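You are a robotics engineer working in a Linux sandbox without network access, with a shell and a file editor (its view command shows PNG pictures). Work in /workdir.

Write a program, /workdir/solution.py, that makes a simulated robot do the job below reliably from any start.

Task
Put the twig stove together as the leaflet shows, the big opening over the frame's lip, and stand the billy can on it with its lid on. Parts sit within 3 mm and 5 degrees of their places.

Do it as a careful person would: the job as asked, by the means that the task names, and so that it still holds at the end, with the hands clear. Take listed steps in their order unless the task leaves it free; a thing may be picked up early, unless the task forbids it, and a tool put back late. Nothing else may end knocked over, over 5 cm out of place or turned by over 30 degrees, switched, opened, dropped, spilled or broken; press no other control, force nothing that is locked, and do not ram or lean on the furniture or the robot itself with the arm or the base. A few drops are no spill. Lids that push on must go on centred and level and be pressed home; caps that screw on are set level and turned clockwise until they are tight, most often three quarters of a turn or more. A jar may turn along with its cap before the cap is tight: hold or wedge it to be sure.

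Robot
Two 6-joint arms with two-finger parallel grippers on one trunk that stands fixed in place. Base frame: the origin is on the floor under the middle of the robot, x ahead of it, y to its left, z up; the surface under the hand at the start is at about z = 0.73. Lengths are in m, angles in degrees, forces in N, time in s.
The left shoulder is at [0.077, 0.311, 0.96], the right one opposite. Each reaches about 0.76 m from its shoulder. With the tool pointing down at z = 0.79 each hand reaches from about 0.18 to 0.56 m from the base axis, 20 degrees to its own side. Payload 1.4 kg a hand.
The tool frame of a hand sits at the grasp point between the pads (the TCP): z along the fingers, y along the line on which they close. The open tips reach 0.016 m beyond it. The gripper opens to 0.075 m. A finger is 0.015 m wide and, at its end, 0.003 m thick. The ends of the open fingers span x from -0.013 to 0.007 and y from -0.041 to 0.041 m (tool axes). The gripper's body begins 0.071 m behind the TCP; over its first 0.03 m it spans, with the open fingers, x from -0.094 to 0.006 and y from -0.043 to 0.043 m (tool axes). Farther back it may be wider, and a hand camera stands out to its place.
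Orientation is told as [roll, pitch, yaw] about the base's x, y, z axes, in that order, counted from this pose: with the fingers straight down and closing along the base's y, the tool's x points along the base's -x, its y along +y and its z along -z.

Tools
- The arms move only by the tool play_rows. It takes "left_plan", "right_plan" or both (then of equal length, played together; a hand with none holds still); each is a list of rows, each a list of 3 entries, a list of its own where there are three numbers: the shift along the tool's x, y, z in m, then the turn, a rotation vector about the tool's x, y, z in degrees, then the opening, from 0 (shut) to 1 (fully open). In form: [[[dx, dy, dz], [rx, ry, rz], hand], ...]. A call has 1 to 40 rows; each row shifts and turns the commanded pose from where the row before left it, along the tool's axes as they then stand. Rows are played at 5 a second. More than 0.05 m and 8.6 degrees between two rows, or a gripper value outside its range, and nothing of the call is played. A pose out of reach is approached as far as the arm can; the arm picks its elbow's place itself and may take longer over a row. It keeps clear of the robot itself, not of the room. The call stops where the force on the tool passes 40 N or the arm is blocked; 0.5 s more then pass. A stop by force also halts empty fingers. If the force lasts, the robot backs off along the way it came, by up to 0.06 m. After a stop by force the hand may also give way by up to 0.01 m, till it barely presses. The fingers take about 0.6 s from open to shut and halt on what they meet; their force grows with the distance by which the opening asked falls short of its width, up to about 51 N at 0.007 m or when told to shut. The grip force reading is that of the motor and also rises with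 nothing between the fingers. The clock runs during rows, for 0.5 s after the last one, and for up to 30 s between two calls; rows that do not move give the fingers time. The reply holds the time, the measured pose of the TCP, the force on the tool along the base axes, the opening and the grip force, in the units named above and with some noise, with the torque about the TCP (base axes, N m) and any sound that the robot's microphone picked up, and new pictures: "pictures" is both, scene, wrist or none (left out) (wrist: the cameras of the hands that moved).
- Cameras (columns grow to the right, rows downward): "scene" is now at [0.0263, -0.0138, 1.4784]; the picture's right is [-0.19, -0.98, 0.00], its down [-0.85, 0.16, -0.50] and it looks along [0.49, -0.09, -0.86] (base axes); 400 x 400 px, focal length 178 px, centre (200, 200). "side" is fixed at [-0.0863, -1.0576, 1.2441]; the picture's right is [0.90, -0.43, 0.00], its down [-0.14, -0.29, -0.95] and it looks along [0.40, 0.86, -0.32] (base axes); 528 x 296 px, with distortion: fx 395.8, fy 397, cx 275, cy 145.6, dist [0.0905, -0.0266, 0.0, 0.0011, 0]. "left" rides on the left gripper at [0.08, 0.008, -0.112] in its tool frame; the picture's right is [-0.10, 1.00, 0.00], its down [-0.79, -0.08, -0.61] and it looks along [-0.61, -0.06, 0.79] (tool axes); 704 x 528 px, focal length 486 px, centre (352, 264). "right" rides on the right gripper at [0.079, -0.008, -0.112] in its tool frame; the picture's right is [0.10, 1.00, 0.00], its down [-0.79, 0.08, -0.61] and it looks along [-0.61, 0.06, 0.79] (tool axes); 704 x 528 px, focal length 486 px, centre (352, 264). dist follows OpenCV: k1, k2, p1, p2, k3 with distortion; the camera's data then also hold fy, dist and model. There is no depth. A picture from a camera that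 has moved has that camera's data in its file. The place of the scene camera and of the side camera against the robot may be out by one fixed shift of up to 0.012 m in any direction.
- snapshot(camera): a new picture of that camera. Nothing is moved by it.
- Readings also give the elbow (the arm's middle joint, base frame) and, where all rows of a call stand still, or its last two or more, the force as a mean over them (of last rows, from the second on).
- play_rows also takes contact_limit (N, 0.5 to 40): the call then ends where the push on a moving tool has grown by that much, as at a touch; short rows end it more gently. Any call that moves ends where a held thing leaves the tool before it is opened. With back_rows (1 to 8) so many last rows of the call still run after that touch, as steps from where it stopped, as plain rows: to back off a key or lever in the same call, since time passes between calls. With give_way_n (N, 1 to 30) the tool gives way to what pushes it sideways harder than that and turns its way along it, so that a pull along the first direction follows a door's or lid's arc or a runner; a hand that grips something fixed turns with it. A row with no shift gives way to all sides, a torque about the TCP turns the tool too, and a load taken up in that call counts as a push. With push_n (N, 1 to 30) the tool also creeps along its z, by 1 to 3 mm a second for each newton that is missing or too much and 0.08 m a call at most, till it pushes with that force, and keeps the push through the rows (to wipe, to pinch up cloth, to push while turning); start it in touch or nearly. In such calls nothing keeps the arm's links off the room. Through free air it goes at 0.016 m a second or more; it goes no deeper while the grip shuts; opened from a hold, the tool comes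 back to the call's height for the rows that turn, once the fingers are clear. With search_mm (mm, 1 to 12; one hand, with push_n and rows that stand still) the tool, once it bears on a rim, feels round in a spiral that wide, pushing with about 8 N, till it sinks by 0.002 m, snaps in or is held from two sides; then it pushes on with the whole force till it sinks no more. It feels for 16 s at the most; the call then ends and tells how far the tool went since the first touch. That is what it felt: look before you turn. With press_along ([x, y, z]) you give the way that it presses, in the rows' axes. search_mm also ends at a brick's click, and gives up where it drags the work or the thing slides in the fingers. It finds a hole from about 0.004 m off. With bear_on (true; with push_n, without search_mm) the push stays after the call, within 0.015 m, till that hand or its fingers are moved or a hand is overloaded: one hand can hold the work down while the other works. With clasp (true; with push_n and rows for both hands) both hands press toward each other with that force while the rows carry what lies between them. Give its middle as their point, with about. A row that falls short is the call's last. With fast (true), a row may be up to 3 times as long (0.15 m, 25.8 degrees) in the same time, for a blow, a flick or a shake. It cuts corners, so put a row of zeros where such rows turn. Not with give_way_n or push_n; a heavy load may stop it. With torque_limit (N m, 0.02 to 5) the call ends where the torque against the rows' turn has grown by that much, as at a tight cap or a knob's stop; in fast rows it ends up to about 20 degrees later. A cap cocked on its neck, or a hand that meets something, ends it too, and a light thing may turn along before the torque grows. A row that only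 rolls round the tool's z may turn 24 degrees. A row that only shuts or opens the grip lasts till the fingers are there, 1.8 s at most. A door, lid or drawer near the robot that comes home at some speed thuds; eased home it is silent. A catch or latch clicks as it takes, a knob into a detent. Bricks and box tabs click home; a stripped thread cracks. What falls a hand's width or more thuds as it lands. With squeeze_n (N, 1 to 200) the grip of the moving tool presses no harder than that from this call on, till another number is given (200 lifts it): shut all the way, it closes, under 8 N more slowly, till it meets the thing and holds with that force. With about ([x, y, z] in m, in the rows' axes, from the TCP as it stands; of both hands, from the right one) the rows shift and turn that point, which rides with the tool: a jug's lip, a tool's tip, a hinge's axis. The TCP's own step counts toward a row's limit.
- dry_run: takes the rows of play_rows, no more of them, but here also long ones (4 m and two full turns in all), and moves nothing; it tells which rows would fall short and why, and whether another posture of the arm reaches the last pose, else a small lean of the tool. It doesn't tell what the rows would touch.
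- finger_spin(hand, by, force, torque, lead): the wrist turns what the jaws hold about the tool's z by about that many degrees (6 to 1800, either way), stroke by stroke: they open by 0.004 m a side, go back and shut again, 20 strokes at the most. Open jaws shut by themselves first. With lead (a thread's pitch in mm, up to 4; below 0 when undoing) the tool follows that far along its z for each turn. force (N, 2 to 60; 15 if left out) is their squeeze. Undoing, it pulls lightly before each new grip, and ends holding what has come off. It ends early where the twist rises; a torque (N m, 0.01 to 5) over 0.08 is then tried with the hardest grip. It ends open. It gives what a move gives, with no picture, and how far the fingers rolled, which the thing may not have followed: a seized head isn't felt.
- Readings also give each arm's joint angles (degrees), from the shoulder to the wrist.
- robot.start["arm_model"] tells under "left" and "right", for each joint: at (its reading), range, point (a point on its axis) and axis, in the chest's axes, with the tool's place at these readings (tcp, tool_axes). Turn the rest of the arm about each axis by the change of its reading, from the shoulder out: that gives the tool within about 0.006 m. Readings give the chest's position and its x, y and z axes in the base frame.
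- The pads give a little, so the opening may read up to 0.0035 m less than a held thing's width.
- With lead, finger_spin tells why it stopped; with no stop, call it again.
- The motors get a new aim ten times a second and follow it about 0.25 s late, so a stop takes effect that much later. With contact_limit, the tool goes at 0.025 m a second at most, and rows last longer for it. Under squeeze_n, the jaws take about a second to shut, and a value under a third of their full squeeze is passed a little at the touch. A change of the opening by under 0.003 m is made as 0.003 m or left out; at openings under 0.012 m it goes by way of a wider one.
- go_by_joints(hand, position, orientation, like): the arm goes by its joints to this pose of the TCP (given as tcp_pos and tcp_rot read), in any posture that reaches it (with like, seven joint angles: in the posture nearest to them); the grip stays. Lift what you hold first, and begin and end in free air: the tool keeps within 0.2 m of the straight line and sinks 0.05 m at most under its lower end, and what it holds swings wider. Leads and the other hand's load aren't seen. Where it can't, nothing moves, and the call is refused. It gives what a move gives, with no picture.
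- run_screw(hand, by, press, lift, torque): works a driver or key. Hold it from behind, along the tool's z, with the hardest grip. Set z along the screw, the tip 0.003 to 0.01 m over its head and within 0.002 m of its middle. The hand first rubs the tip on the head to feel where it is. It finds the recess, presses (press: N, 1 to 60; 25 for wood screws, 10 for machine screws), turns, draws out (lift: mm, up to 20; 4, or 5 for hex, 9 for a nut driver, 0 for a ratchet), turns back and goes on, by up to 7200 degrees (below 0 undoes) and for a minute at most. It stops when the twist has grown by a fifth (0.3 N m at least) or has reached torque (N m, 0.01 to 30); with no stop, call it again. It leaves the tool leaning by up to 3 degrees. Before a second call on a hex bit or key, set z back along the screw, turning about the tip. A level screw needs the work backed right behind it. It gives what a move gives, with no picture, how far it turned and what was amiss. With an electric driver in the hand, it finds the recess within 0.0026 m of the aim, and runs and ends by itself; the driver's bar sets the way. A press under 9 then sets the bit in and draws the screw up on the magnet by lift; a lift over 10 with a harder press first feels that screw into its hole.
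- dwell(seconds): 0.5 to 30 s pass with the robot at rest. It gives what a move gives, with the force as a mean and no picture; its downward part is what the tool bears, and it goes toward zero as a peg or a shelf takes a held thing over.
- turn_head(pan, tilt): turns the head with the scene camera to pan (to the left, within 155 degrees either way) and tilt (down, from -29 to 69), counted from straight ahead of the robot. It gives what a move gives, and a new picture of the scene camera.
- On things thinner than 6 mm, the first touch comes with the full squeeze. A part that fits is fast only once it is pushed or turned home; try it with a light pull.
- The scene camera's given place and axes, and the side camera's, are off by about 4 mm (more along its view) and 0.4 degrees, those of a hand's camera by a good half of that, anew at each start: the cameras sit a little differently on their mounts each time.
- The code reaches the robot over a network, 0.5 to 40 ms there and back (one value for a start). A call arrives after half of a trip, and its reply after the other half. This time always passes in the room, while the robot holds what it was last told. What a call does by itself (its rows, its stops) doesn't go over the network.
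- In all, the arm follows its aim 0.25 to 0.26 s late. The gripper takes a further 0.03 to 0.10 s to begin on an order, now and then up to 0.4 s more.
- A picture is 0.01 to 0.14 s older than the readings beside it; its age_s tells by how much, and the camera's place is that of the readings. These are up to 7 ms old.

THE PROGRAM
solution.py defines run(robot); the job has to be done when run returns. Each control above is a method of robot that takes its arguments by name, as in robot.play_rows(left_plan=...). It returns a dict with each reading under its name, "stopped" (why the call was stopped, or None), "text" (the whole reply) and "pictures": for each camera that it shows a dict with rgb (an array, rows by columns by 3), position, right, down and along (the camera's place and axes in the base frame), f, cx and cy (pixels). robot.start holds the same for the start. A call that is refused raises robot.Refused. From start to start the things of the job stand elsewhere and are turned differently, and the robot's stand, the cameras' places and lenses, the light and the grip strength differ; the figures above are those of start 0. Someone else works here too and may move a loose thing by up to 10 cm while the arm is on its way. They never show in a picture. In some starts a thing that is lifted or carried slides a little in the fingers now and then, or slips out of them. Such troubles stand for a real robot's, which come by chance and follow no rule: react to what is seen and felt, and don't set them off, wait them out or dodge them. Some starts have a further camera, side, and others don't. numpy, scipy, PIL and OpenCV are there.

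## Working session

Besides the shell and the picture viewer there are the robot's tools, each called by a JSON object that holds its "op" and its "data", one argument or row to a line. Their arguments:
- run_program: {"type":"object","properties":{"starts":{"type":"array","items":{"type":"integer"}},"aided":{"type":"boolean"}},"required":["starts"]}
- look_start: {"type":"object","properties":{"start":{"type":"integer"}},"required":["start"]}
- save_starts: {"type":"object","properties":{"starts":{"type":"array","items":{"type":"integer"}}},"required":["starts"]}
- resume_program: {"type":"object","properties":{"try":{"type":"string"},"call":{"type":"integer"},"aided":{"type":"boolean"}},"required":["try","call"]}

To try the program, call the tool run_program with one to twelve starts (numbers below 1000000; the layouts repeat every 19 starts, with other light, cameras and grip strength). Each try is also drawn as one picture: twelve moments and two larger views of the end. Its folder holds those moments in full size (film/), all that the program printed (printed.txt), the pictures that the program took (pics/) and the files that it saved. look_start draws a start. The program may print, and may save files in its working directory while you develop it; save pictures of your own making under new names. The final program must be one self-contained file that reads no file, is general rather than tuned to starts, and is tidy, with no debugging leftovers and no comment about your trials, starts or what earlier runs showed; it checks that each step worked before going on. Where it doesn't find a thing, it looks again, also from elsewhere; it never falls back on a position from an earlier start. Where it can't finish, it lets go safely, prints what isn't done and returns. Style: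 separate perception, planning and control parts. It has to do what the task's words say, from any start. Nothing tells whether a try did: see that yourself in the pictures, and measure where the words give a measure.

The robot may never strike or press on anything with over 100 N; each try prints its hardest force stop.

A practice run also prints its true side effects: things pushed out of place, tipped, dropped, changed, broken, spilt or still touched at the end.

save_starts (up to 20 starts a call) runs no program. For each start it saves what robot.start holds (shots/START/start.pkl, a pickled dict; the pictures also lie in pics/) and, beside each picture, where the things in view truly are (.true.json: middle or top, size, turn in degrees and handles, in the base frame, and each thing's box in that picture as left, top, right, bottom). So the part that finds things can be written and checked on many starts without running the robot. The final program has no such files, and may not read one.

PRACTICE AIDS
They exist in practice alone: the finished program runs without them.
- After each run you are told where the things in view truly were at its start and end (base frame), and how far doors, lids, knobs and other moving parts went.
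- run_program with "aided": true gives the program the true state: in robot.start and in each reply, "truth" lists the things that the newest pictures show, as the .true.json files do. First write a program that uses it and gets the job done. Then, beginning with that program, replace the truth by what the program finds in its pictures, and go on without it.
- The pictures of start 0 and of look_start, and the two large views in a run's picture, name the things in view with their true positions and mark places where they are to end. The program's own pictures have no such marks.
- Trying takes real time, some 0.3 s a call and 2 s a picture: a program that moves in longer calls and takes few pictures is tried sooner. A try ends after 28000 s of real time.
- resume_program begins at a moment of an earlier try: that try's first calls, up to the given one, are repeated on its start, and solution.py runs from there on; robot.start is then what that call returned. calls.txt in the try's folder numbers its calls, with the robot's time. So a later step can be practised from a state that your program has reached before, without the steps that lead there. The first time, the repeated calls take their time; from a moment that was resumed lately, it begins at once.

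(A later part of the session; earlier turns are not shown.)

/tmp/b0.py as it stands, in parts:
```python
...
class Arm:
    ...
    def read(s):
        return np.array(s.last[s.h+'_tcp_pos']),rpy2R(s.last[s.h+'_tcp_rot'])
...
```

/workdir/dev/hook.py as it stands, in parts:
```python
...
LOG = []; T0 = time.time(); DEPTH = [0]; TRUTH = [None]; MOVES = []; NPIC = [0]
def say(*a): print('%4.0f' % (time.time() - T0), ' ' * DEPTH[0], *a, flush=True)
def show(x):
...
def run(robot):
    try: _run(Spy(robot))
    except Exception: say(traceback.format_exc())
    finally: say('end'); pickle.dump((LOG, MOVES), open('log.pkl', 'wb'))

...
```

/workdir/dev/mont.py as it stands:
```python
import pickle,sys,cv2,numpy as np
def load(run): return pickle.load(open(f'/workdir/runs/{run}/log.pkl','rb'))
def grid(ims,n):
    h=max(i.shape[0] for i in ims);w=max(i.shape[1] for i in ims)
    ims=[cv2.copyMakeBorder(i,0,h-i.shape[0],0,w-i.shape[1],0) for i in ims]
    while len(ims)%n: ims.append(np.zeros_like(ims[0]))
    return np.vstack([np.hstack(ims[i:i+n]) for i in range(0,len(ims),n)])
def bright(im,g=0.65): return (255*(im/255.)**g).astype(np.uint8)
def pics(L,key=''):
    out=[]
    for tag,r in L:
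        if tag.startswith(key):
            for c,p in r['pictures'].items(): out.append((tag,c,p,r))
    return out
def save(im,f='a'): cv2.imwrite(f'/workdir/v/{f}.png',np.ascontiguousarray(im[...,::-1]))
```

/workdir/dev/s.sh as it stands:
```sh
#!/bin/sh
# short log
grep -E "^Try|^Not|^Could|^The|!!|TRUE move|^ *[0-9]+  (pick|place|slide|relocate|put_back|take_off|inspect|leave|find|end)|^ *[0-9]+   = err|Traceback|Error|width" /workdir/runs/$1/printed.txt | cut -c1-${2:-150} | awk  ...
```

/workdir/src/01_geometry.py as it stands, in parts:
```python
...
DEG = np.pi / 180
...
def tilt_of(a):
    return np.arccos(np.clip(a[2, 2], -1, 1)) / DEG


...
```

```bash
cd /workdir; cat src/09*
```

```text
# ======================================================================================================
# The job: the kit, and keeping track of it
# ======================================================================================================

# How deep a part slides in, how far the arm may lag in seating it, how near the middle it has to be set,
# and its play once it is there.
BETWEEN_POSTS = Fitting(88 * MM, 8 * MM, 1.2 * MM, spread((2, 2, 0.6), (0.7, 0.7, 2)))
IN_SLOTS = Fitting(88 * MM, 16 * MM, 4 * MM, spread((1, 0.4, 0.8), (0.4, 0.6, 0.4)))
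IN_NOTCHES = Fitting(14 * MM, 5 * MM, 1.7 * MM, spread((2, 0.6, 0.7), (8, 0.6, 0.6)))
ON_BARS = Fitting(0.0, 2 * MM, 1.2 * MM, spread((8, 8, 0.6), (1, 1, 10)))
IN_RIM = Fitting(7 * MM, 3 * MM, 2.5 * MM, spread((1, 1, 0.8), (1.2, 1.2, 10)))
IN_HOLDER = Fitting(16 * MM, 8 * MM, 4 * MM, spread((3, 0.6, 0.8), (2, 1, 1)))


class Kit:
    """The things of the job and the leaflet's steps."""

    def __init__(self):
        self.frame = frame = Thing('frame', FRAME, Blob(IRON, 0.012, 0.062))
        self.lid = lid = Thing('lid', LID, Blob(GREEN, 0.008, 0.045))
        self.can = can = Thing('billy can', CAN, Blob(GREEN, 0.012, 0.042))
        self.rack = rack = Thing('plate holder', RACK, Blob(TAN, 0.04, 0.08))
        self.rest = rest = Thing('bar rest', REST, Blob(TAN, 0.016, 0.04))
        self.grate = grate = Thing('grate', GRATE, Blob(RUST, 0.017, 0.05))
        sheet = Blob(TAN, 0.002, 0.05)
        feed = Thing('feed plate', FEED_PLATE, sheet, rack, RACK_SLOTS[0])
        vents = [Thing('vent plate', VENT_PLATE, sheet, rack, slot) for slot in RACK_SLOTS[1:]]
        self.bars = bars = [Thing('pot bar', BAR, Blob(IRON, 0.002, 0.03), rest, slot) for slot in REST_SLOTS]
        self.things = [frame, lid, can, rack, rest, grate, feed, *vents, *bars]
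        self.steps = [
            Step([grate], frame, [GRATE_SEAT], BETWEEN_POSTS),
            Step(vents, frame, VENT_SEATS, IN_SLOTS),
            Step([feed], frame, [FEED_SEAT], IN_SLOTS),
            Step(bars, frame, BAR_SEATS, IN_NOTCHES),
            Step([can], frame, [CAN_SEAT], ON_BARS),
            Step([lid], can, [LID_SEAT], IN_RIM),
        ]

    def rank(self, part):
        return next(k for k, step in enumerate(self.steps) if part in step.parts)

    def step_of(self, part):
        return self.steps[self.rank(part)]

    def stacked(self):
        """Those of the bars, the can and the lid that lie on their bases, from the lowest up."""
        return [part for part in (*self.bars, self.can, self.lid) if part.parent is self.step_of(part).base]


class Scout:
    """Finds the things and looks at them."""

    def __init__(self, robot, world, pilot, random):
        self.robot, self.world, self.pilot, self.random = robot, world, pilot, random
        self.missed = []                                 # things that may not be where they were

    def sighting(self, arm):
        return Sighting(self.world, arm, self.pilot.drives[arm].picture())

    def _would_show(self, arm, focus):
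        shown = [len(self.world.shown(arm, arm.camera.pose, [thing]).points) for thing in focus
                 if not thing.shape.edge_on((inverse(thing.pose) @ arm.camera.pose)[:3, 3])]
        return max(shown, default=0) > 3 * FEWEST_POINTS

    def expect(self, arms, focus):
        """Looks with these hands, and fails if one of the things in focus is not about where it should be."""
        evidence = Counter()
        for arm in [arm for arm in arms if self._would_show(arm, focus)] or arms:
            evidence.update(self.sighting(arm).check(focus))
        gone = [thing for thing in evidence if evidence[thing] < 0]
        self.missed = [thing for thing in dict.fromkeys(self.missed + gone) if evidence[thing] <= 0]
        for thing in focus:
            if thing in gone or thing.root in gone:
                raise Failure(f'the {thing.name} is not where it was')

    def watch(self, helper, part, base, way_down=()):
        """Takes the free hand to where it sees a part and its base well, clear of the other arm's way."""
        planner = ViewPlanner(self.world, self.pilot.space(helper, 1.0, way_down), self.random)
        for view in planner.fitting(part, base)[:4]:
            if self.pilot.try_route(helper, view.joints, 1.0):
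                return

    def view_whole(self, thing, eyes):
        """A sighting by the free hand that can best see a thing, from somewhere other than eyes."""
        views = [view for arm in self.world.arms if not self.world.held(arm)
                 for view in ViewPlanner(self.world, self.pilot.space(arm, 1.0), self.random).whole(thing, eyes)[:3]]
        for view in sorted(views, key=lambda view: -view.worth):
            if self.pilot.try_route(view.arm, view.joints, 1.0):
                eyes.append(view.arm.camera.pose[:3, 3])
                return self.sighting(view.arm)
        raise Failure(f'no hand can look at the {thing.name}')

    def _overview(self):
        for arm in self.world.arms:
            self.pilot.park(arm)
        return self.robot.turn_head(pan=0, tilt=58)['pictures']['scene']

    def _guess(self, thing, picture, taken):
        tints = [member.blob.tint for member in self.world.family(thing)]
        self.world.put(thing, None, on_bench(*likely_place(picture, thing.blob, tints, taken), 0), UNKNOWN_PLACE)
        thing.lost = True

    def _read_mark(self, sighting, thing):
        """Whether a picture shows a thing's lip or handle where it is expected. If elsewhere, it is taken as seen."""
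        angle = sighting.mark_turn(thing)
        if angle is not None and abs(angle) > 3:
            self.world.put(thing, thing.parent, thing.local @ turn('z', angle), spread((2, 2, 0.5), (0.15, 0.15, 2)))
            sighting.follow(self.world.family(thing))
        return angle is not None and abs(angle) < 6

    def check_turn(self, thing, eyes):
        """Looks at a thing from new sides till one bears out which way it is turned; tells if one does."""
        for _ in range(6):
            sighting = self.view_whole(thing, eyes)
            if sighting.follow(self.world.family(thing)) < 0:
                break
            if self._read_mark(sighting, thing):
                return True
        return False

    def _confirm(self, thing):
        """Whether the hand cameras find a lost thing near its guessed place, and which way it is turned."""
        eyes = []
        for _ in range(2):
            sighting = self.view_whole(thing, eyes)
            if sighting.search(thing):
                if thing.shape.mark:
                    self._read_mark(sighting, thing)
                    thing.lost = not self.check_turn(thing, eyes)
                else:
                    thing.lost = False
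                    sighting.check(self.world.family(thing))
                break
        return not thing.lost

    def find(self, thing, guessed=False):
        """Finds a thing on the bench: the head camera tells where to look, the hand cameras make sure."""
        failed = []
        for attempt in range(6):
            if attempt or not guessed:
                picture = self._overview()
                others = [(other.pose[:2, 3], 1.2 * other.blob.radius) for other in self.world.things
                          if other.on_bench and other is not thing and other not in self.missed]
                self._guess(thing, picture, others + failed[1:])
            place = thing.pose[:2, 3]
            if self._confirm(thing):
                thing.home = thing.pose if thing.home is None else thing.home
                return
            failed.append((place, 30 * MM))
        raise Failure(f'the {thing.name} is nowhere to be seen')

    def is_at(self, thing, parent, local):
        """Whether good views show a thing about there, alone or with what it carries."""
        eyes = []
        if parent is not thing.parent or local is not thing.local:
            self.world.put(thing, parent, local, spread(1, 1))
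        thing.lost = False
        self.world.loosen(thing, thing.slip)
        for _ in range(3):
            evidence = self.view_whole(thing, eyes).check([thing]).get(thing, 0)
            if evidence > 2 and thing.shape is CAN and not thing.in_hand:
                self.check_turn(thing, eyes)
            if abs(evidence) > 2:
                return evidence > 0
        return False

    def relocate(self, thing, places):
        """Looks for a missed thing at these places, which are (parent, pose), and then all over the bench."""
        for parent, local in places:
            if self.is_at(thing, parent, local):
                break
        else:
            if thing.in_hand:
                raise Failure(f'the {thing.name} does not show in the hand')
            self.world.put(thing, None, upright(thing.pose), UNKNOWN_PLACE)
            thing.lost = True
            self.find(thing)
        self.missed = [other for other in self.missed if other is not thing]

    def survey(self):
        """Finds the whole kit and marks off its patch of the bench."""
        if self.pilot.patch is None:
            for arm in self.world.arms:
                self.pilot.drives[arm].travel([PARKED[arm.side]])
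        picture, taken = self._overview(), []
        loose = [thing for thing in self.world.things if thing.on_bench]
        for thing in loose:
            self._guess(thing, picture, taken)
            taken.append((thing.pose[:2, 3], 1.5 * thing.blob.radius))
        circle = np.column_stack([np.cos(np.arange(16) * np.pi / 8), np.sin(np.arange(16) * np.pi / 8)])
        self.pilot.patch = Patch([place + 0.8 * radius * circle for place, radius in taken])
        for thing in loose:
            self.find(thing, guessed=True)
        outlines = []
        for thing, (place, _) in zip(loose, taken):
            moved = place - thing.pose[:2, 3]
            outline = np.vstack([apply(member.pose, member.shape.skeleton) for member in self.world.family(thing)])
            outlines.append(outline + np.r_[moved, 0] * (np.linalg.norm(moved) > 45 * MM))
        self.pilot.patch = Patch([outline[:, :2] for outline in outlines], free_to_the_left(picture, np.vstack(outlines)))


# ======================================================================================================
# The job: handling the parts
# ======================================================================================================

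SQUARE = 1.8 * DEG
LAST_BIT = 1.7 * MM                                      # a part settles by itself; a hand would push it aside
LIGHT_PUSH = 5.5 * MM                                    # lag of the arm at the mouth of a seat
PUT_DOWN = spread((4, 4, 0.5), (0.15, 0.15, 4))


class Fitter:
    """Takes up parts and seats them, looking before and after each move."""

    def __init__(self, world, pilot, scout):
        self.world, self.pilot, self.scout, self.drives = world, pilot, scout, pilot.drives

    def grasp(self, arm, part, grip):
        """Shuts the fingers on a part, having looked at it from just above."""
        drive, options = self.drives[arm], GRIPS[part.shape]
        self.pilot.hover(arm, part.pose @ grip, options.rise, options.opening)
        for _ in range(4):
            self.scout.expect([arm], [part])
            goal = raised(part.pose @ grip, options.rise)
            off = miss(arm.tool.pose, goal)
            drive.settle(goal, arm.tool, 1.5 * MM)
            if off < 4 * MM:
                break
        goal = part.pose @ grip
        drive.glide(goal, arm.tool, touching=True)
        if gap(arm.tool.pose, goal) < 9 * MM and drive.settle(goal, arm.tool, 1.3 * MM, tries=4) < 4 * MM:
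            drive.set_fingers(0.0)
            if max(THINNEST, options.width - 4 * MM) < drive.width < options.width + 4 * MM:
                return
        self.let_go(arm, part)
        self.scout.missed.append(part)
        raise Failure(f'the fingers did not get round the {part.name}')

    def let_go(self, arm, part):
        """Eases off, opens the fingers and lifts them clear."""
        drive, options = self.drives[arm], GRIPS[part.shape]
        drive.relax()
        drive.set_fingers(options.opening)
        drive.retreat(options.rise)

    def pick(self, arm, part, grip):
        """Takes up a part and makes sure that it came along."""
        lift, below = lift_out(part, self.world.scene()), part.root
        self.grasp(arm, part, grip)
        self.world.pinch(arm, part, grip)
        if below is not part:
            self.world.loosen(below, on_bench_spread(1, 0.7))
        self.drives[arm].rise(lift)
        self.scout.expect([arm], [part])

    def height_seen(self, part, base, seat):
        """Looks at a part and its base, and tells how high it is over its seat."""
        self.world.loosen(part, spread(0.2, 0.2))
        self.world.loosen(base.root, on_bench_spread(0.2, 0.15))
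        self.scout.expect(self.world.arms, [base, part])
        return seat_error(part, base, seat)[2]

    def align(self, arm, part, base, seat, mouth):
        """Brings a held part down to just over the mouth of its seat, as the hand cameras see it."""
        drive = self.drives[arm]
        for _ in range(4):
            drive.settle(raised(base.pose @ seat, mouth + 10 * MM), part, 1.5 * MM, tries=3)
            height = self.height_seen(part, base, seat)
            if miss(part.pose, raised(base.pose @ seat, height)) < 2.5 * MM:
                break
        drive.settle(raised(base.pose @ seat, mouth + 4 * MM), part, 0.7 * MM)

    def enter(self, arm, part, step, seat):
        """Leads a held part through the mouth of its seat."""
        low = max(step.fitting.depth - 8 * MM, 4 * MM)
        for _ in range(6):
            self.align(arm, part, step.base, seat, step.fitting.depth)
            if self.drives[arm].sink(step.base.pose @ seat, part, low, 5 * MM, LIGHT_PUSH) < low + 2 * MM:
                return
        raise Failure(f'the {part.name} does not go in')

    def seat(self, arm, part, step, seat):
        """Takes a part that has entered its seat down to just short of its end, in the seat's middle."""
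        drive, base, fitting = self.drives[arm], step.base, step.fitting
        for _ in range(7):
            if drive.sink(base.pose @ seat, part, LAST_BIT + MM, 20 * MM, fitting.push) < 2 * LAST_BIT:
                drive.settle(raised(base.pose @ seat, LAST_BIT), part, 0.6 * fitting.leeway)
            height = self.height_seen(part, base, seat)
            error = seat_error(part, base, seat)
            if height < 2 * LAST_BIT and np.hypot(*error[:2]) < fitting.leeway and abs(error[5]) < SQUARE:
                return
        if height > 3 * LAST_BIT:
            raise Failure(f'the {part.name} does not go down')

    def place(self, arm, part, step, seat):
        """Puts a held part in its seat and lets go."""
        base = step.base
        way_down = self.pilot.hover(arm, base.pose @ seat @ inverse(part.local), step.fitting.depth + HOVER, 0.0)
        self.scout.watch(self.world.other(arm), part, base, way_down)
        self.height_seen(part, base, seat)
        self.enter(arm, part, step, seat)
        self.seat(arm, part, step, seat)
        self.world.attach(part, base, spread(1.2, 1.2))
        self.let_go(arm, part)
        self.world.bed(part, base, seat, step.fitting.play)
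        self.scout.expect(self.world.arms, [base, part])

    def set_down(self, arm, part, place):
        """Stands a held part on the bench and lets go."""
        self.pilot.hover(arm, place @ inverse(part.local), HOVER, 0.0)
        self.drives[arm].sink(place, part, -6 * MM, 8 * MM, 8 * MM)
        self.world.put(part, None, upright(part.pose), PUT_DOWN)
        self.let_go(arm, part)

    def slide(self, stroke):
        """Slides a thing to another place on the bench."""
        arm, thing = stroke.arm, stroke.thing
        way = line(thing.pose, stroke.goal, 4) @ inverse(thing.pose) @ stroke.handle.pose @ stroke.grip
        self.pilot.make_way(arm, arm.solve(way)[0])
        self.grasp(arm, stroke.handle, stroke.grip)
        self.world.attach(thing, arm.tool, spread(1.5, 2))
        try:
            self.drives[arm].drag(stroke.goal, thing)
        finally:
            self.world.put(thing, None, upright(thing.pose), PUT_DOWN)
            self.scout.missed.append(thing)
            self.let_go(arm, stroke.handle)


# ======================================================================================================
# The job: the leaflet's steps in order
# ======================================================================================================

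PLACE_TOLERANCE, TURN_TOLERANCE = 3 * MM, 4.5 * DEG
BAR_TIPPING = spread((1, 0.5, 0.1), (7, 0.1, 0.4))
PATIENCE = 16                                            # rounds that seat nothing more


class Builder:
    """Decides what the job needs next, and has it done."""

    def __init__(self, robot):
        self.kit, random = Kit(), np.random.default_rng(0)
        arms = [Arm(side, reading(robot.start, side), robot.start['pictures'][side]) for side in (LEFT, RIGHT)]
        self.world = World(arms, self.kit.things)
        self.pilot = Pilot(robot, self.world, random)
        self.scout = Scout(robot, self.world, self.pilot, random)
        self.fitter = Fitter(self.world, self.pilot, self.scout)
        self.seats, self.rejections = {}, Counter()
        self.planner, self.inspected = None, False

    def open_steps(self):
        """What is left of each step."""
        steps = [step._replace(parts=[part for part in step.parts if part not in self.seats],
                               seats=[seat for seat in step.seats
                                      if not any(seat is self.seats.get(part) for part in step.parts)])
                 for step in self.kit.steps]
        return [step for step in steps if step.parts]

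    def judge(self, part):
        """Notes which seat a part sits in, if any, and tells whether it does.

        To allow for the cameras' errors it asks for more than the task does, until a part has failed three times.
        """
        step, was_seated = self.kit.step_of(part), self.seats.pop(part, None) is not None
        wanted = step.fitting.leeway + (1.1 if was_seated else 0.6) * MM if self.rejections[part] < 3 else np.inf
        for seat in step.seats * (part.parent is step.base):
            offset, angle = np.linalg.norm(seat_error(part, step.base, seat).reshape(2, 3), axis=1)
            if offset < min(wanted, PLACE_TOLERANCE) and angle < TURN_TOLERANCE:
                self.seats[part] = seat
        self.rejections[part] += part not in self.seats
        return part in self.seats

    def recover(self):
        """Finds again what has slipped out of a hand or has been missed."""
        for drive in self.pilot.drives.values():
            part = drive.dropped
            if part:
                step = self.kit.step_of(part)
                places = [(step.base, seat) for seat in step.seats] + [(part.holder, part.home)] * bool(part.holder)
                places = [(parent, local) for parent, local in places
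                          if np.linalg.norm((parent.pose @ local - part.pose)[:2, 3]) < 25 * MM]
                self.world.put(part, None, upright(part.pose), UNKNOWN_PLACE)
                part.lost = True
                self.scout.missed.append(part)
                self.fitter.let_go(drive.arm, part)
                self.scout.relocate(part, places)
                self.judge(part)
        while self.scout.missed:
            thing = min(self.scout.missed, key=lambda thing: thing.root is not thing)
            self.scout.relocate(thing, [(thing.parent, thing.local)])
            if thing in self.seats:
                self.judge(thing)

    def needed_stroke(self, steps):
        """The shift of a thing on the bench that the arms need to reach what is left, if they need one.

        While the frame is without plates it is easily moved, so then its site has to suit all steps well.
        """
        planner, kit, scene = self.planner, self.kit, self.world.scene()
        early = len(self.world.family(kit.frame)) <= 2 and not any(part.in_hand for part in steps[0].parts)
        if planner.rehearse(steps if early else steps[:1], scene) >= (GOOD if early else USABLE):
            return None

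        def ease(imagined):
            return min((planner.ease(plate, imagined) for plate in self.world.family(kit.rack)[1:]), default=AMPLE)

        stroke = planner.better_place(kit.rack, ease, scene) if ease(scene) < GOOD else None
        if stroke:
            return stroke
        movable = [thing for thing in (kit.rest, kit.lid, kit.can, kit.grate) if thing.on_bench]
        for ahead in (steps, steps[:1]):
            now = planner.rehearse(ahead, scene)
            if now >= GOOD:
                return None
            merit, stroke = SitePlanner(planner, kit.frame, ahead, scene).plan(scene, movable)
            if max(merit, now) > USABLE:
                return stroke if merit > now + STROKE_COST else None
        return None

    def put_back(self, arm):
        """Returns what a hand holds to its holder, or to the bench."""
        part = self.world.held(arm)
        if part.holder:
            step = Step([part], part.holder, [part.home], IN_HOLDER)
            slots = part.home @ equal_turns(part.shape)
            reach = merits(arm, part.holder.pose @ slots @ inverse(part.local), [0, IN_HOLDER.depth + HOVER])
            self.fitter.place(arm, part, step, slots[reach.argmax()])
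        else:
            self.fitter.set_down(arm, part, self.planner.free_place(arm, part, self.world.scene()))

    def take_off(self, part):
        """Takes a part away from one under it that has to be set again."""
        picks = [(merit, arm, grip) for arm in self.world.arms
                 for grip, merit in zip(*self.planner.picks(arm, part, self.world.scene()))]
        if not picks:
            raise Failure(f'no arm can take the {part.name} off')
        _, arm, grip = max(picks, key=lambda pick: pick[0])
        self.seats.pop(part, None)
        self.fitter.pick(arm, part, grip)

    def work_on(self, steps):
        """Does the next thing that the first of the open steps needs."""
        step, scene = steps[0], self.world.scene()
        for arm in self.world.arms:
            if self.world.held(arm) not in [None, *step.parts]:
                return self.put_back(arm)
        for part in reversed(self.kit.stacked()):
            if self.kit.rank(part) > self.kit.rank(step.parts[0]):
                return self.take_off(part)
        stroke = self.needed_stroke(steps)
        if stroke:
            return self.fitter.slide(stroke)
        move = max(self.planner.moves(step, scene), key=lambda move: (
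            move.part not in scene, move.part.parent is step.base, (step.base.pose @ move.seat)[:2, 3].sum()))
        if move.merit < GOOD and move.part.on_bench:
            stroke = self.planner.better_place(move.part, lambda imagined: self.planner.moves(step, imagined)[0].merit,
                                               scene, np.arange(-150, 151, 30) if move.part.shape.symmetry else [0])
            if stroke:
                return self.fitter.slide(stroke)
        if move.merit < 0 and move.part.in_hand:
            return self.put_back(next(arm for arm in self.world.arms if self.world.held(arm)))
        if move.merit < 0:
            raise Failure(f'no arm can take the {move.part.name} to its place')
        if not move.part.in_hand:
            return self.fitter.pick(move.arm, move.part, move.grip)
        self.inspected = False
        self.fitter.place(move.arm, move.part, step, move.seat)
        if not self.judge(move.part):
            raise Failure(f'the {move.part.name} is not seated')

    def inspect(self):
        """Looks over the bars, which easily tip in their notches, and what stands on them, with the hands off."""
        kit, parts = self.kit, [part for part in self.kit.stacked() if part in self.seats]
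        for arm in self.world.arms:
            self.scout.watch(arm, kit.can, kit.frame)
        for part in parts:
            self.world.loosen(part, BAR_TIPPING if part in kit.bars else spread(1, 0.5))
        for _ in range(2):
            self.scout.expect(self.world.arms, [kit.frame, *parts])
        for part in parts:
            if self.world.doubt(part, kit.frame)[3, 3] > (2 * DEG) ** 2:
                self.scout.view_whole(part, []).check([part])
        if kit.lid not in parts:
            self.scout.check_turn(kit.can, [])
        for part in parts:
            self.judge(part)
        self.inspected = True

    def advance(self):
        """Does the next thing that the job needs."""
        if self.planner is None:
            self.scout.survey()
            self.planner = BenchPlanner(self.world, self.pilot.patch)
        self.recover()
        if self.kit.can in self.seats and not self.inspected:
            self.inspect()
        elif self.open_steps():
            self.work_on(self.open_steps())

    def build(self):
        """Works till the stove has passed its inspection, or till many rounds have seated nothing more."""
        most_seated, idle_rounds = 0, 0
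        while (self.open_steps() or not self.inspected) and idle_rounds < PATIENCE:
            try:
                self.advance()
            except Failure as failure:
                print(f'Trying again: {failure}.')
            idle_rounds = 0 if len(self.seats) > most_seated else idle_rounds + 1
            most_seated = max(most_seated, len(self.seats))

    def leave(self):
        """Empties the hands, takes them clear and tells what is not done."""
        for arm in self.world.arms:
            try:
                if self.world.held(arm):
                    self.put_back(arm)
                self.pilot.park(arm)
            except Failure as failure:
                print(f'Could not tidy up: {failure}.')
        missing = [part.name for step in self.open_steps() for part in step.parts]
        if missing:
            print('Not done; not in place:', ', '.join(missing) + '.')
        else:
            print('The stove is built.' if self.inspected else 'The stove is built, but its last check is not done.')


def run(robot):
    builder = Builder(robot)
    builder.build()
    builder.leave()
```

```bash
cd /workdir; for f in rb.py q2.py z1.py ed.py bt.py; do echo "== $f"; cat dev/$f; done; ls runs/020_start6; ls runs/020_start6/pics | head -30
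```

```text
== rb.py
from lib import *
SH={'frame':FRAME,'lid':LID,'billy can':CAN,'plate holder':RACK,'bar rest':REST,'grate':GRATE,'feed plate':FEED_PLATE,'vent plate':VENT_PLATE,'pot bar':BAR}
NAMES={'frame':'stove frame','grate':'fire grate','lid':'billy lid'}
CEN={'frame':(0,-18,50),'billy can':(20.5,0,34),'grate':(0,0,18.8),'lid':(0,0,15),'pot bar':(0,0,9),'plate holder':(0,0,11),'bar rest':(0,0,7.8)}
def cen(t): return np.array(CEN.get(t.name,(0,0,50)))*MM
ST=pickle.load(open('/workdir/shots/0/start.pkl','rb'))
def rebuild(r):
    pic={**r['pic'],'rgb':cv2.imdecode(r['pic']['rgb'],1)}
    arms=[Arm(h,rd(ST,h),ST['pictures'][h]) for h in(LEFT,RIGHT)];T=[]
    for nm,p,lost in r['poses']:
        t=Thing(nm,SH[nm],None);t.local=p;t.lost=lost;T.append(t)
    W=World(arms,T)
    for k,(a,q,tool) in enumerate(zip(arms,r['joints'],r['tools'])):
        a.joints=q;a.pose=forward(a.side,q).tool;a.tool.local=inverse(a.pose)@tool;a.opening=r.get('openings',[.1,.1])[k]
    arm=arms[r['side']==RIGHT];arm.opening=r['opening'];arm.mount=r['mount'];arm.lens=pic;arm.camera.local=inverse(arm.tool.pose)@r['cam']
    return W,arm,Photo(pic,free_view(pic,arm.mount,arm.opening))
def true_of(r,t):
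    c=[x for x in r['truth'] or [] if x['name']==NAMES.get(t.name,t.name)]
    return min(c,key=lambda x:np.linalg.norm(x['centre']-apply(t.pose,cen(t)))) if c else None
== q2.py
from rb import *
import kin
for s in range(19):
    T=kin.things(s);h=T.get('plate holder');o=[]
    P=T['feed plate']+T['vent plate']
    if not h: print(s,'no holder',[p['tilt'] for p in P]);continue
    H=on_bench(*h[0]['centre'][:2],P[0]['yaw'])
    print(s,[(apply(inverse(H),np.array(p['centre']))[:2]/MM).round(1).tolist()+[p.get('tilt')] for p in P])
ims=[]
for run,n in(('020_start6',6),('020_start5',6)):
    L,M=mont.load(run);R={r['n']:r for r in L if 'n' in r};r=R[n];W,arm,ph=rebuild(r);cam=arm.camera.pose
    ims.append(mont.bright(ph.picture['rgb']));ims.append(overlay(ph.picture,ph.free,[(inverse(cam)@W.things[3].pose,W.members([W.things[3]]+W.things[6:10]))],1))
mont.save(mont.grid(ims,2))
== z1.py
"""z1.py RUN n:name ... zoomed refit overlays"""
from rb import *
L,M=mont.load(sys.argv[1]);R={r['n']:r for r in L if 'n' in r};ims=[]
for a in sys.argv[2:]:
    n,key=a.split(':');r=R[int(n)];W,arm,ph=rebuild(r);cam=arm.camera.pose
    c=[t for t in W.things if key in t.name]
    t=min(c,key=lambda t:min(np.linalg.norm(apply(t.pose,cen(t)+(0,0,.03))-x[:3,3]) for x in r['tools']))
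    bl=W.screen(arm,cam,[t]);f=ph.match([(t.shape,np.eye(4))],[inverse(cam)@t.pose],spread(2.5,2),bl)
    e=visible_edges(ph.picture,ph.free,f.pose,[(t.shape,I4)],bl);lo=np.maximum(e.pixels.min(0)-12,0);hi=e.pixels.max(0)+12;s=800/max(hi-lo)
    im=overlay(ph.picture,ph.free,[(f.pose,[(t.shape,I4)])],s,bl)[int(lo[1]*s):int(hi[1]*s),int(lo[0]*s):int(hi[0]*s)];ims.append(np.ascontiguousarray(im));print(a,f.share,f.count)
mont.save(mont.grid(ims,2))
== ed.py
def sub(f,a,b):
    f='/workdir/'+f
    import glob
    f=glob.glob(f+'*')[0] if not f.endswith('.py') else f
    s=open(f).read(); assert s.count(a)==1,(f,a,s.count(a)); open(f,'w').write(s.replace(a,b))
def between(f,a,b,new):
    import glob
    f='/workdir/'+f
    f=glob.glob(f+'*')[0] if not f.endswith('.py') else f
    s=open(f).read(); assert s.count(a)==1,(f,a,s.count(a)); i=s.index(a); j=s.index(b,i+1) if b else len(s); open(f,'w').write(s[:i]+new+s[j:])
== bt.py
import pickle,sys,numpy as np
for r in sys.argv[1:]:
    LOG,M=pickle.load(open(f'/workdir/runs/{r}/log.pkl','rb'));last=None;print(r)
    for x in LOG:
        if x.get('truth'):
            b=[(t['tilt'],round(t['centre'][2]*1000)) for t in x['truth'] if t['name']=='pot bar']
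            c=[(t['tilt'],round(t['centre'][2]*1000)) for t in x['truth'] if t['name']=='billy can']
            s=str([a for a in b])
            if s!=last and len(b)==2: print('  #',x['n'],round(x['t']),b,c);last=s
calls.txt
film
film.png
log.pkl
pics
printed.txt
solution.py
000_left.json
000_left.png
000_right.json
000_right.png
000_scene.json
000_scene.png
000_side.json
000_side.png
004_scene.json
004_scene.png
007_right.json
007_right.png
010_right.json
010_right.png
012_right.json
012_right.png
015_right.json
015_right.png
017_right.json
017_right.png
020_left.json
020_left.png
023_right.json
023_right.png
026_right.json
026_right.png
029_left.json
029_left.png
035_left.json
035_left.png
```

```bash
cd /workdir; head -40 runs/020_start6/printed.txt | cut -c1-220; for s in 15 16 5 3 4 7 9; do grep -m3 "search holder" runs/020_start$s/printed.txt; done
```

```text
   6  find frame
  23   #1 r search frame:0.90n911 d28.2,75.7
  23   #1 r mark_turn frame:0.96n85 (0.1)
  29   #2 r mark_turn frame:0.91n35 (-0.3)
  29  find lid
  33   #3 r search lid:0.97n159 d11.9,0.2
  33   #3 r lid:0.97n159 d11.9,0.2 | lid:0.97n160 d0.1,0.1
  33  find billy can
  47   #4 r search can:0.85n342 d14.4,87.8
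  49   #4 r mark_turn can:0.81n45 (-0.5)
  57   #5 r mark_turn can:0.86n63 (0.1)
  57  find plate holder
  78   #6 l search holder:0.68n922 d27.6,50.4
  88   #6 l holder:0.68n922 d27.6,50.4 | holder*:0.68n922 d1.0,0.2 | holder:0.87n245 d2.6,1.7 | plate:0.77n130 d1.7,1.7 | plate:0.72n134 d0.5,3.3 | plate:0.75n154 d0.9,3.7 | plate:0.57/0.54n182 d1.0,5.7 | frame:0.78n487 
  88  find bar rest
 106   #7 r search rest:0.92n393 d13.7,102.8
 111   #7 r rest:0.92n393 d13.7,102.8 | rest*:0.93n393 d0.4,0.1 | rest:0.98n151 d0.5,0.2 | bar:0.92n131 d0.3,0.9 | bar:0.97n111 d0.0,0.0 | frame:0.87n464 d6.5,0.4 | holder*:0.74n68 d3.0,0.3
 111  find grate
 123   #8 r search grate:0.94n899 d10.4,66.5
 127   #8 r grate:0.94n899 d10.4,66.5 | grate:0.94n899 d0.1,0.1 | frame:0.70n77 d4.5,0.4 | lid:0.90n40 d4.1,0.2 | can:0.80n172 d0.6,0.4 | rest*:0.93n272 d0.1,0.0
 143  slide plate holder by left/vent plate m13 d[-13.5 -12.6] r-8
 143   grasp left vent plate tilt0
 143    hover left tilt1 34.0 320.0
 154    #9 l holder*:0.41/0.47n848 (-169.2) | holder:0.93n90 d12.3,1.1 | plate:0.72n200 d0.0,0.0 | frame:0.70n42 d1.5,0.0
 158    settle 4 moves -> 0.6
 163    #10 l holder*:0.43/0.39n849 (-158.1) | holder:0.93n113 d3.1,0.3 | plate:0.50n205 d0.0,0.0
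 164    settle 1 moves -> 1.1
 168    width 2.1
 171   TRUE move of plate holder [-1. -8.  0.] -134.0
 177   TRUE move of plate holder [-1. -6.  0.] -137.0
 177   dragged [2.5 0.2 1.3] [ 0.1 -1.3 -0.8]
 184  relocate plate holder 
 197   #11 r holder*:0.44/0.47n991 (-173.4) | holder:0.90n183 d8.5,1.3 | frame:0.88n307 d3.8,0.3
 232  slide frame by right/frame m16 d[-28.   0.] r-24
 232   grasp right frame tilt10
 232    hover right tilt10 66.0 533.3
 245    #12 r frame:0.94n752 d1.5,0.1 | can:0.94n128 d1.0,0.1 | holder*:0.58/0.57n366 d0.2,0.0
 246    settle 1 moves -> 0.4
 249    #13 r frame:0.91n713 d0.4,0.1 | can:0.90n127 d0.4,0.1 | holder*:0.57/0.58n348 d0.2,0.0
 252    settle 2 moves -> 0.5
  69   #6 l search holder:0.84n937 d6.4,74.2
  70   #6 l search holder:0.85n928 d16.9,82.8
  82   #6 l search holder:0.56n918 d12.9,78.5
  76   #7 l search holder:0.90n917 d24.9,100.3
  70   #6 l search holder:0.90n829 d20.3,81.6
  70   #6 l search holder:0.90n764 d20.5,82.9
  70   #6 l search holder:0.89n798 d7.9,81.5
```

```bash
cd /workdir; python3 - <<'E'
s=open('dev/hook.py').read()
s=s.replace("def say(*a): print('%4.0f' % (time.time() - T0), ' ' * DEPTH[0], *a, flush=True)",
"TRACE = open('trace.txt', 'w'); _print = print\ndef say(*a): _print('%4.0f' % (time.time() - T0), ' ' * DEPTH[0], *a, file=TRACE, flush=True)\ndef print(*a): _print(*a); _print(*a, file=TRACE, flush=True)\ndef tilt_of(a): return np.arccos(np.clip(a[2, 2], -1, 1)) / DEG")
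s=s.replace("except Exception: say(traceback.format_exc())","except Exception: print(traceback.format_exc())")
open('dev/hook.py','w').write(s)
E
sed -i 's/printed.txt/trace.txt/' dev/s.sh; grep -n "tilt_of" src/*; cat dev/lib.py; for d in runs/019* runs/020* runs/018* runs/017* runs/016*; do cp $d/printed.txt $d/trace.txt; done; grep -H -E "^Try|^Could|^Not" runs/01[6-9]*/trace.txt runs/020*/trace.txt | cut -c1-150
```

```text
src/01_geometry.py:110:def tilt_of(a):
import glob,sys,time,pickle
sys.path.insert(0,'/workdir/dev')
import mont
for _f in sorted(glob.glob('/workdir/src/0*.py')): exec(compile(open(_f).read(),_f,'exec'))
np.set_printoptions(suppress=True,precision=3,linewidth=170)
def rd(r,h): return pose(Rotation.from_euler('xyz',r[h+'_tcp_rot'],degrees=True).as_matrix(),r[h+'_tcp_pos'])@TOOL_DOWN
def overlay(pic,free,items,s=2,blocked=lambda p:np.zeros(len(p),bool)):
    im=cv2.resize(mont.bright(pic['rgb']),None,fx=s,fy=s,interpolation=cv2.INTER_CUBIC)
    for place,members in items:
        e=visible_edges(pic,free,place,members,blocked)
        for u,k in zip(e.pixels,e.normals):
            t=np.array([-k[1],k[0]]);a=((u+t+.5)*s-.5)*16;b=((u-t+.5)*s-.5)*16
            cv2.line(im,tuple(map(int,a)),tuple(map(int,b)),(255,0,0),1,cv2.LINE_AA,4)
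    return im
OFF={'stove frame':(0,-.018),'billy can':(.0205,0),'feed plate':(0,-.0769)}
def truth_pose(t): 
    return on_bench(*t['centre'][:2],t['yaw'])@shift(*(-np.array(OFF.get(t['name'],(0,0)))))
I4=np.eye(4)
GROUP={'stove frame':[(FRAME,I4)],'fire grate':[(GRATE,I4)],'billy can':[(CAN,I4)],'billy lid':[(LID,I4)],
 'plate holder':[(RACK,I4)]+[(VENT_PLATE if k else FEED_PLATE,RACK_SLOTS[k]) for k in range(4)],'bar rest':[(REST,I4)]+[(BAR,s) for s in REST_SLOTS]}
runs/016_start0/trace.txt:Trying again: the grate is not seated.
runs/016_start0/trace.txt:Trying again: the fingers did not get round the vent plate.
runs/016_start0/trace.txt:Trying again: the vent plate does not go down.
runs/016_start0/trace.txt:Trying again: the billy can is not seated.
runs/016_start0/trace.txt:Trying again: the billy can is not seated.
runs/016_start0/trace.txt:Trying again: the left arm was stopped (stopped in row 5 (left hand): the held thing left the tool; the commanded pose is no
runs/016_start0/trace.txt:Trying again: the fingers did not get round the lid.
runs/016_start0/trace.txt:Trying again: the billy can is not where it was.
runs/016_start0/trace.txt:Could not tidy up: the left arm was stopped (stopped in row 24 (left hand): the held thing left the tool; the commanded pose
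runs/016_start0/trace.txt:Not done; not in place: billy can, lid.
runs/016_start1/trace.txt:Trying again: the fingers did not get round the vent plate.
runs/016_start1/trace.txt:Trying again: the fingers did not get round the feed plate.
runs/016_start1/trace.txt:Trying again: the fingers did not get round the feed plate.
runs/016_start1/trace.txt:Trying again: the pot bar is not seated.
runs/016_start1/trace.txt:Trying again: the pot bar is not where it was.
runs/016_start1/trace.txt:Trying again: the lid is not where it was.
runs/016_start1/trace.txt:Trying again: the right arm was stopped (stopped in row 25 (right hand): the held thing left the tool; the commanded pose is
runs/016_start15/trace.txt:Trying again: the fingers did not get round the frame.
runs/016_start15/trace.txt:Trying again: the fingers did not get round the frame.
runs/016_start15/trace.txt:Trying again: the fingers did not get round the frame.
runs/016_start15/trace.txt:Trying again: the right arm was stopped (stopped in row 8 (right hand): the arm was blocked; the commanded pose is now the 
runs/016_start15/trace.txt:Trying again: the fingers did not get round the frame.
runs/016_start15/trace.txt:Trying again: the fingers did not get round the frame.
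runs/016_start15/trace.txt:Trying again: the fingers did not get round the frame.
runs/016_start15/trace.txt:Trying again: the fingers did not get round the frame.
runs/016_start15/trace.txt:Trying again: the fingers did not get round the frame.
runs/016_start15/trace.txt:Trying again: the fingers did not get round the frame.
runs/016_start15/trace.txt:Trying again: the fingers did not get round the frame.
runs/016_start15/trace.txt:Trying again: the fingers did not get round the frame.
runs/016_start15/trace.txt:Trying again: the fingers did not get round the frame.
runs/016_start15/trace.txt:Trying again: the fingers did not get round the frame.
runs/016_start15/trace.txt:Trying again: the fingers did not get round the frame.
runs/016_start15/trace.txt:Trying again: the fingers did not get round the frame.
runs/016_start15/trace.txt:Not done; not in place: grate, vent plate, vent plate, vent plate, feed plate, pot bar, pot bar, billy can, lid.
runs/016_start2/trace.txt:Trying again: the billy can is not seated.
runs/016_start2/trace.txt:Trying again: the billy can is not where it was.
runs/016_start2/trace.txt:Trying again: the lid is not seated.
runs/016_start2/trace.txt:Trying again: the fingers did not get round the lid.
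runs/019_start1/trace.txt:Trying again: the right arm was stopped (stopped in row 6 (right hand): the held thing left the tool; the commanded pose is 
runs/019_start1/trace.txt:Trying again: the right arm was stopped (stopped in row 8 (right hand): the held thing left the tool; the commanded pose is 
runs/019_start15/trace.txt:Trying again: the grate is not seated.
runs/019_start15/trace.txt:Trying again: no arm can take the vent plate to its place.
runs/019_start15/trace.txt:Trying again: no arm can take the vent plate to its place.
runs/019_start15/trace.txt:Trying again: no arm can take the vent plate to its place.
runs/019_start15/trace.txt:Trying again: no arm can take the vent plate to its place.
runs/019_start15/trace.txt:Trying again: no arm can take the vent plate to its place.
runs/019_start15/trace.txt:Trying again: no arm can take the vent plate to its place.
runs/019_start15/trace.txt:Trying again: no arm can take the vent plate to its place.
runs/019_start15/trace.txt:Trying again: no arm can take the vent plate to its place.
runs/019_start15/trace.txt:Trying again: no arm can take the vent plate to its place.
runs/019_start15/trace.txt:Trying again: no arm can take the vent plate to its place.
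runs/019_start15/trace.txt:Trying again: no arm can take the vent plate to its place.
runs/019_start15/trace.txt:Trying again: no arm can take the vent plate to its place.
runs/019_start15/trace.txt:Trying again: no arm can take the vent plate to its place.
runs/019_start15/trace.txt:Trying again: no arm can take the vent plate to its place.
runs/019_start15/trace.txt:Trying again: no arm can take the vent plate to its place.
runs/019_start15/trace.txt:Trying again: no arm can take the vent plate to its place.
runs/019_start15/trace.txt:Not done; not in place: vent plate, vent plate, vent plate, feed plate, pot bar, pot bar, billy can, lid.
runs/019_start2/trace.txt:Trying again: the frame is not where it was.
runs/019_start2/trace.txt:Trying again: the fingers did not get round the billy can.
runs/020_start16/trace.txt:Trying again: the vent plate is not where it was.
runs/020_start16/trace.txt:Trying again: no hand can look at the vent plate.
runs/020_start16/trace.txt:Trying again: no hand can look at the vent plate.
runs/020_start16/trace.txt:Trying again: no hand can look at the vent plate.
runs/020_start3/trace.txt:Trying again: the fingers did not get round the vent plate.
runs/020_start4/trace.txt:Trying again: the fingers did not get round the vent plate.
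runs/020_start4/trace.txt:Trying again: the billy can is not seated.
runs/020_start4/trace.txt:Trying again: the billy can is not seated.
runs/020_start5/trace.txt:Trying again: the right arm was stopped (stopped in row 6 (right hand): the held thing left the tool; the commanded pose is 
runs/020_start6/trace.txt:Trying again: the pot bar does not go down.
runs/020_start6/trace.txt:Trying again: the pot bar does not go down.
runs/020_start6/trace.txt:Trying again: the pot bar does not go down.
runs/020_start6/trace.txt:Trying again: the pot bar does not go down.
runs/020_start6/trace.txt:Trying again: the pot bar does not go down.
runs/020_start6/trace.txt:Trying again: the pot bar does not go down.
runs/020_start6/trace.txt:Trying again: the pot bar does not go down.
runs/020_start6/trace.txt:Trying again: the pot bar does not go down.
runs/020_start6/trace.txt:Trying again: the pot bar does not go down.
runs/020_start6/trace.txt:Trying again: the pot bar does not go down.
runs/020_start6/trace.txt:Trying again: the pot bar does not go down.
runs/020_start6/trace.txt:Trying again: the pot bar does not go down.
runs/020_start6/trace.txt:Trying again: the pot bar does not go down.
runs/020_start6/trace.txt:Trying again: the pot bar does not go down.
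runs/020_start6/trace.txt:Trying again: the pot bar does not go down.
runs/020_start6/trace.txt:Could not tidy up: the pot bar does not go down.
runs/020_start6/trace.txt:Not done; not in place: pot bar, pot bar, billy can, lid.
```

```bash
cd /workdir; grep -n -A45 "place right billy can\|place left billy can" runs/020_start5/trace.txt | cut -c1-230 | head -90
```

```text
284:1136  place right billy can  at[  0.   0. 128.]
285-1136   hover right tilt42 12.0 0.0
286-1166   #98 l frame*:0.76n1413 d1.0,0.1 | frame:0.83n441 d0.4,0.1 | can:0.75n328 d1.9,1.5 | holder:0.89n120 d0.1,0.0 | rest:0.96n46 d0.5,0.3
287-1167   #99 r frame*:0.62/0.63n42 d0.3,0.0 | can:0.65n191 d0.3,0.5
288-1167   = err [ 2.2  6.9 29.1] [ 0.3 -0.6  2.1] TRUE [ 2.6  6.1 29. ] yaw 6 tilt 1 [0, 0]
289-1167   align right billy can frame at[  0.   0. 128.] 0.0
290-1171    settle 3 moves -> 1.9
291-1174    #100 l frame*:0.75n1413 d0.0,0.0 | frame:0.78n467 d0.1,0.0 | can:0.79n326 d1.1,0.4 | holder:0.88n120 d0.1,0.0 | rest:1.00n46 d0.0,0.1
292-1177    #101 r frame*:0.93n39 d0.3,0.0 | can:0.59/0.66n187 d0.1,0.2
293-1177    = err [0.5 1.4 6. ] [ 0.   0.4 -0.3] TRUE [1.1 1.  6. ] yaw 4 tilt 0 [0, 0]
294-1179    settle 2 moves -> 0.7
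295-1180   sink from [0.6 0.3 4.2] to 4: 0.3,-0.3,0.5/-2.2
296-1180   seat right billy can  at[  0.   0. 128.]
297-1180    sink from [ 0.3 -0.3  0.5] to 3:
298-1183    #102 l frame*:0.72n1347 d0.0,0.0 | frame:0.76n489 d0.1,0.0 | can:0.76n326 d2.0,0.4 | holder:0.95n120 d0.1,0.0 | rest:0.96n46 d0.0,0.1
299-1185    #103 r frame*:0.80n62 d0.6,0.1 | can:0.60/0.66n188 d0.2,0.1
300-1185    = err [ 2.   0.6 -0.5] [0.  0.1 0.6] TRUE [3.1 0.1 0. ] yaw 5 tilt 0 [0, 0]
301-1185    sink from [ 2.   0.6 -0.5] to 3:
302-1189    settle 3 moves -> 0.5
303-1193    #104 l frame*:0.73n1344 d0.0,0.0 | frame:0.77n491 d0.1,0.0 | can:0.74n325 d0.4,0.3 | holder:0.92n119 d0.0,0.0 | rest:0.97n46 d0.1,0.0
304-1197    #105 r frame*:0.76n51 d0.3,0.0 | can:0.64n187 d0.1,0.0
305-1197    = err [ 0.8 -0.3  1.3] [ 0.  -0.  -0.1] TRUE [ 0.9 -0.   2. ] yaw 4 tilt 0 [0, 0]
306-1199   bed True [ 0.7 -0.3  0.2]
307-1205   #106 l frame*:0.74n1704 d0.0,0.0 | frame:0.77n497 d0.1,0.0 | can:0.86n360 d0.6,4.3 | holder:0.85n119 d0.0,0.0 | rest:0.97n45 d0.0,0.0
308-1207   #107 r frame*:0.87n205 d1.0,0.1 | can:0.86n205 d0.8,0.1
309-1207   = err [ 0.4  0.2 -0.1] [0.1 0.  4.2] TRUE [ 0.9 -0.   0. ] yaw 4 tilt 0 [0, 0]
310-1207  inspect
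311-1220   #108 l frame*:0.77n1514 d0.2,0.0 | frame:0.80n391 d0.3,0.1 | can:0.82n357 d0.4,0.2 | bar:0.61n68 d0.0,0.0 | bar:0.68n84 d0.6,0.6 | holder:0.86n81 d0.1,0.0 | rest:0.95n104 d0.3,0.0
312-1226   #109 r frame*:0.66n1431 d1.2,0.1 | frame:0.74n253 d0.4,0.1 | can:0.78n327 d1.1,0.5 | bar:0.68n106 d0.4,0.3 | bar:0.80n51 d0.3,0.2 | holder:0.96n92 d0.1,0.0 | rest:1.00n39 d0.4,0.0
313-1231   #110 l frame*:0.75n1521 d0.0,0.0 | frame:0.78n363 d0.0,0.0 | can:0.83n357 d0.2,0.1 | bar:0.67n69 d0.0,0.0 | bar:0.66n85 d0.2,0.2 | holder:0.87n79 d0.0,0.0 | rest:0.95n104 d0.0,0.0
314-1236   #111 r frame*:0.70n1430 d0.0,0.0 | frame:0.76n243 d0.1,0.0 | can:0.82n327 d0.1,0.1 | bar:0.69n107 d0.1,0.2 | bar:0.78n51 d0.1,0.1 | holder:0.94n92 d0.1,0.0 | rest:1.00n39 d0.1,0.0
315-1242   #112 l mark_turn can:0.77n62 (-0.1)
316-1242   = err [ 0.3 -0.3  0.5] [-0.1 -0.1  0.2] TRUE [ 1.2 -0.8  0.2] yaw 0 tilt 0 
317-1242   = err [ 0.2 -0.3 -0.1] [0. 0. 0.] TRUE [-0.   0.1  0. ] yaw 0 tilt 0 
318-1242   = err [-0.2 -0.2  0.2] [ 0.   0.  -0.2] TRUE [1.1 0.6 0. ] yaw 0 tilt 0 
319-1242   = err [0.3 0.2 0.6] [ 0.3 -0.1 -0.2] TRUE [0.3 0.9 0. ] yaw 0 tilt 0 
320-1242   = err [ 0.2 -0.1  0.1] [-0.   0.1 -0.1] TRUE [-0.5 -0.9  0. ] yaw 0 tilt 0 
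321-1242   = err [ 0.  -0.3 -0.1] [-0.2 -0.1  0.4] TRUE [-0.  -0.8  0. ] yaw 1 tilt 0 
322-1242   = err [ 0.6 -0.9 -0.1] [-0.1 -0.3  0.5] TRUE [ 1.2 -1.5  0. ] yaw 0 tilt 0 
323-1242   = err [1.  0.1 0.6] [-0.  -0.2  4.4] TRUE [ 0.9 -0.   0. ] yaw 4 tilt 0 [0, 0]
324-1242  pick right lid tilt36
325-1242   grasp right lid tilt36
326-1242    hover right tilt36 30.0 586.7
327-1247    #113 r lid:0.86n111 d1.3,0.2
328-1248    settle 2 moves -> 1.0
329-1249    #114 r lid:0.78n139 d0.6,0.1
```

```bash
cd /workdir/dev; export OMP_NUM_THREADS=1; python3 z1.py 020_start5 98:can 104:can 105:can 106:can
```

```text
98:can 0.8274366 327
104:can 0.82729256 325
105:can 0.6207242 187
106:can 0.87255234 360
```

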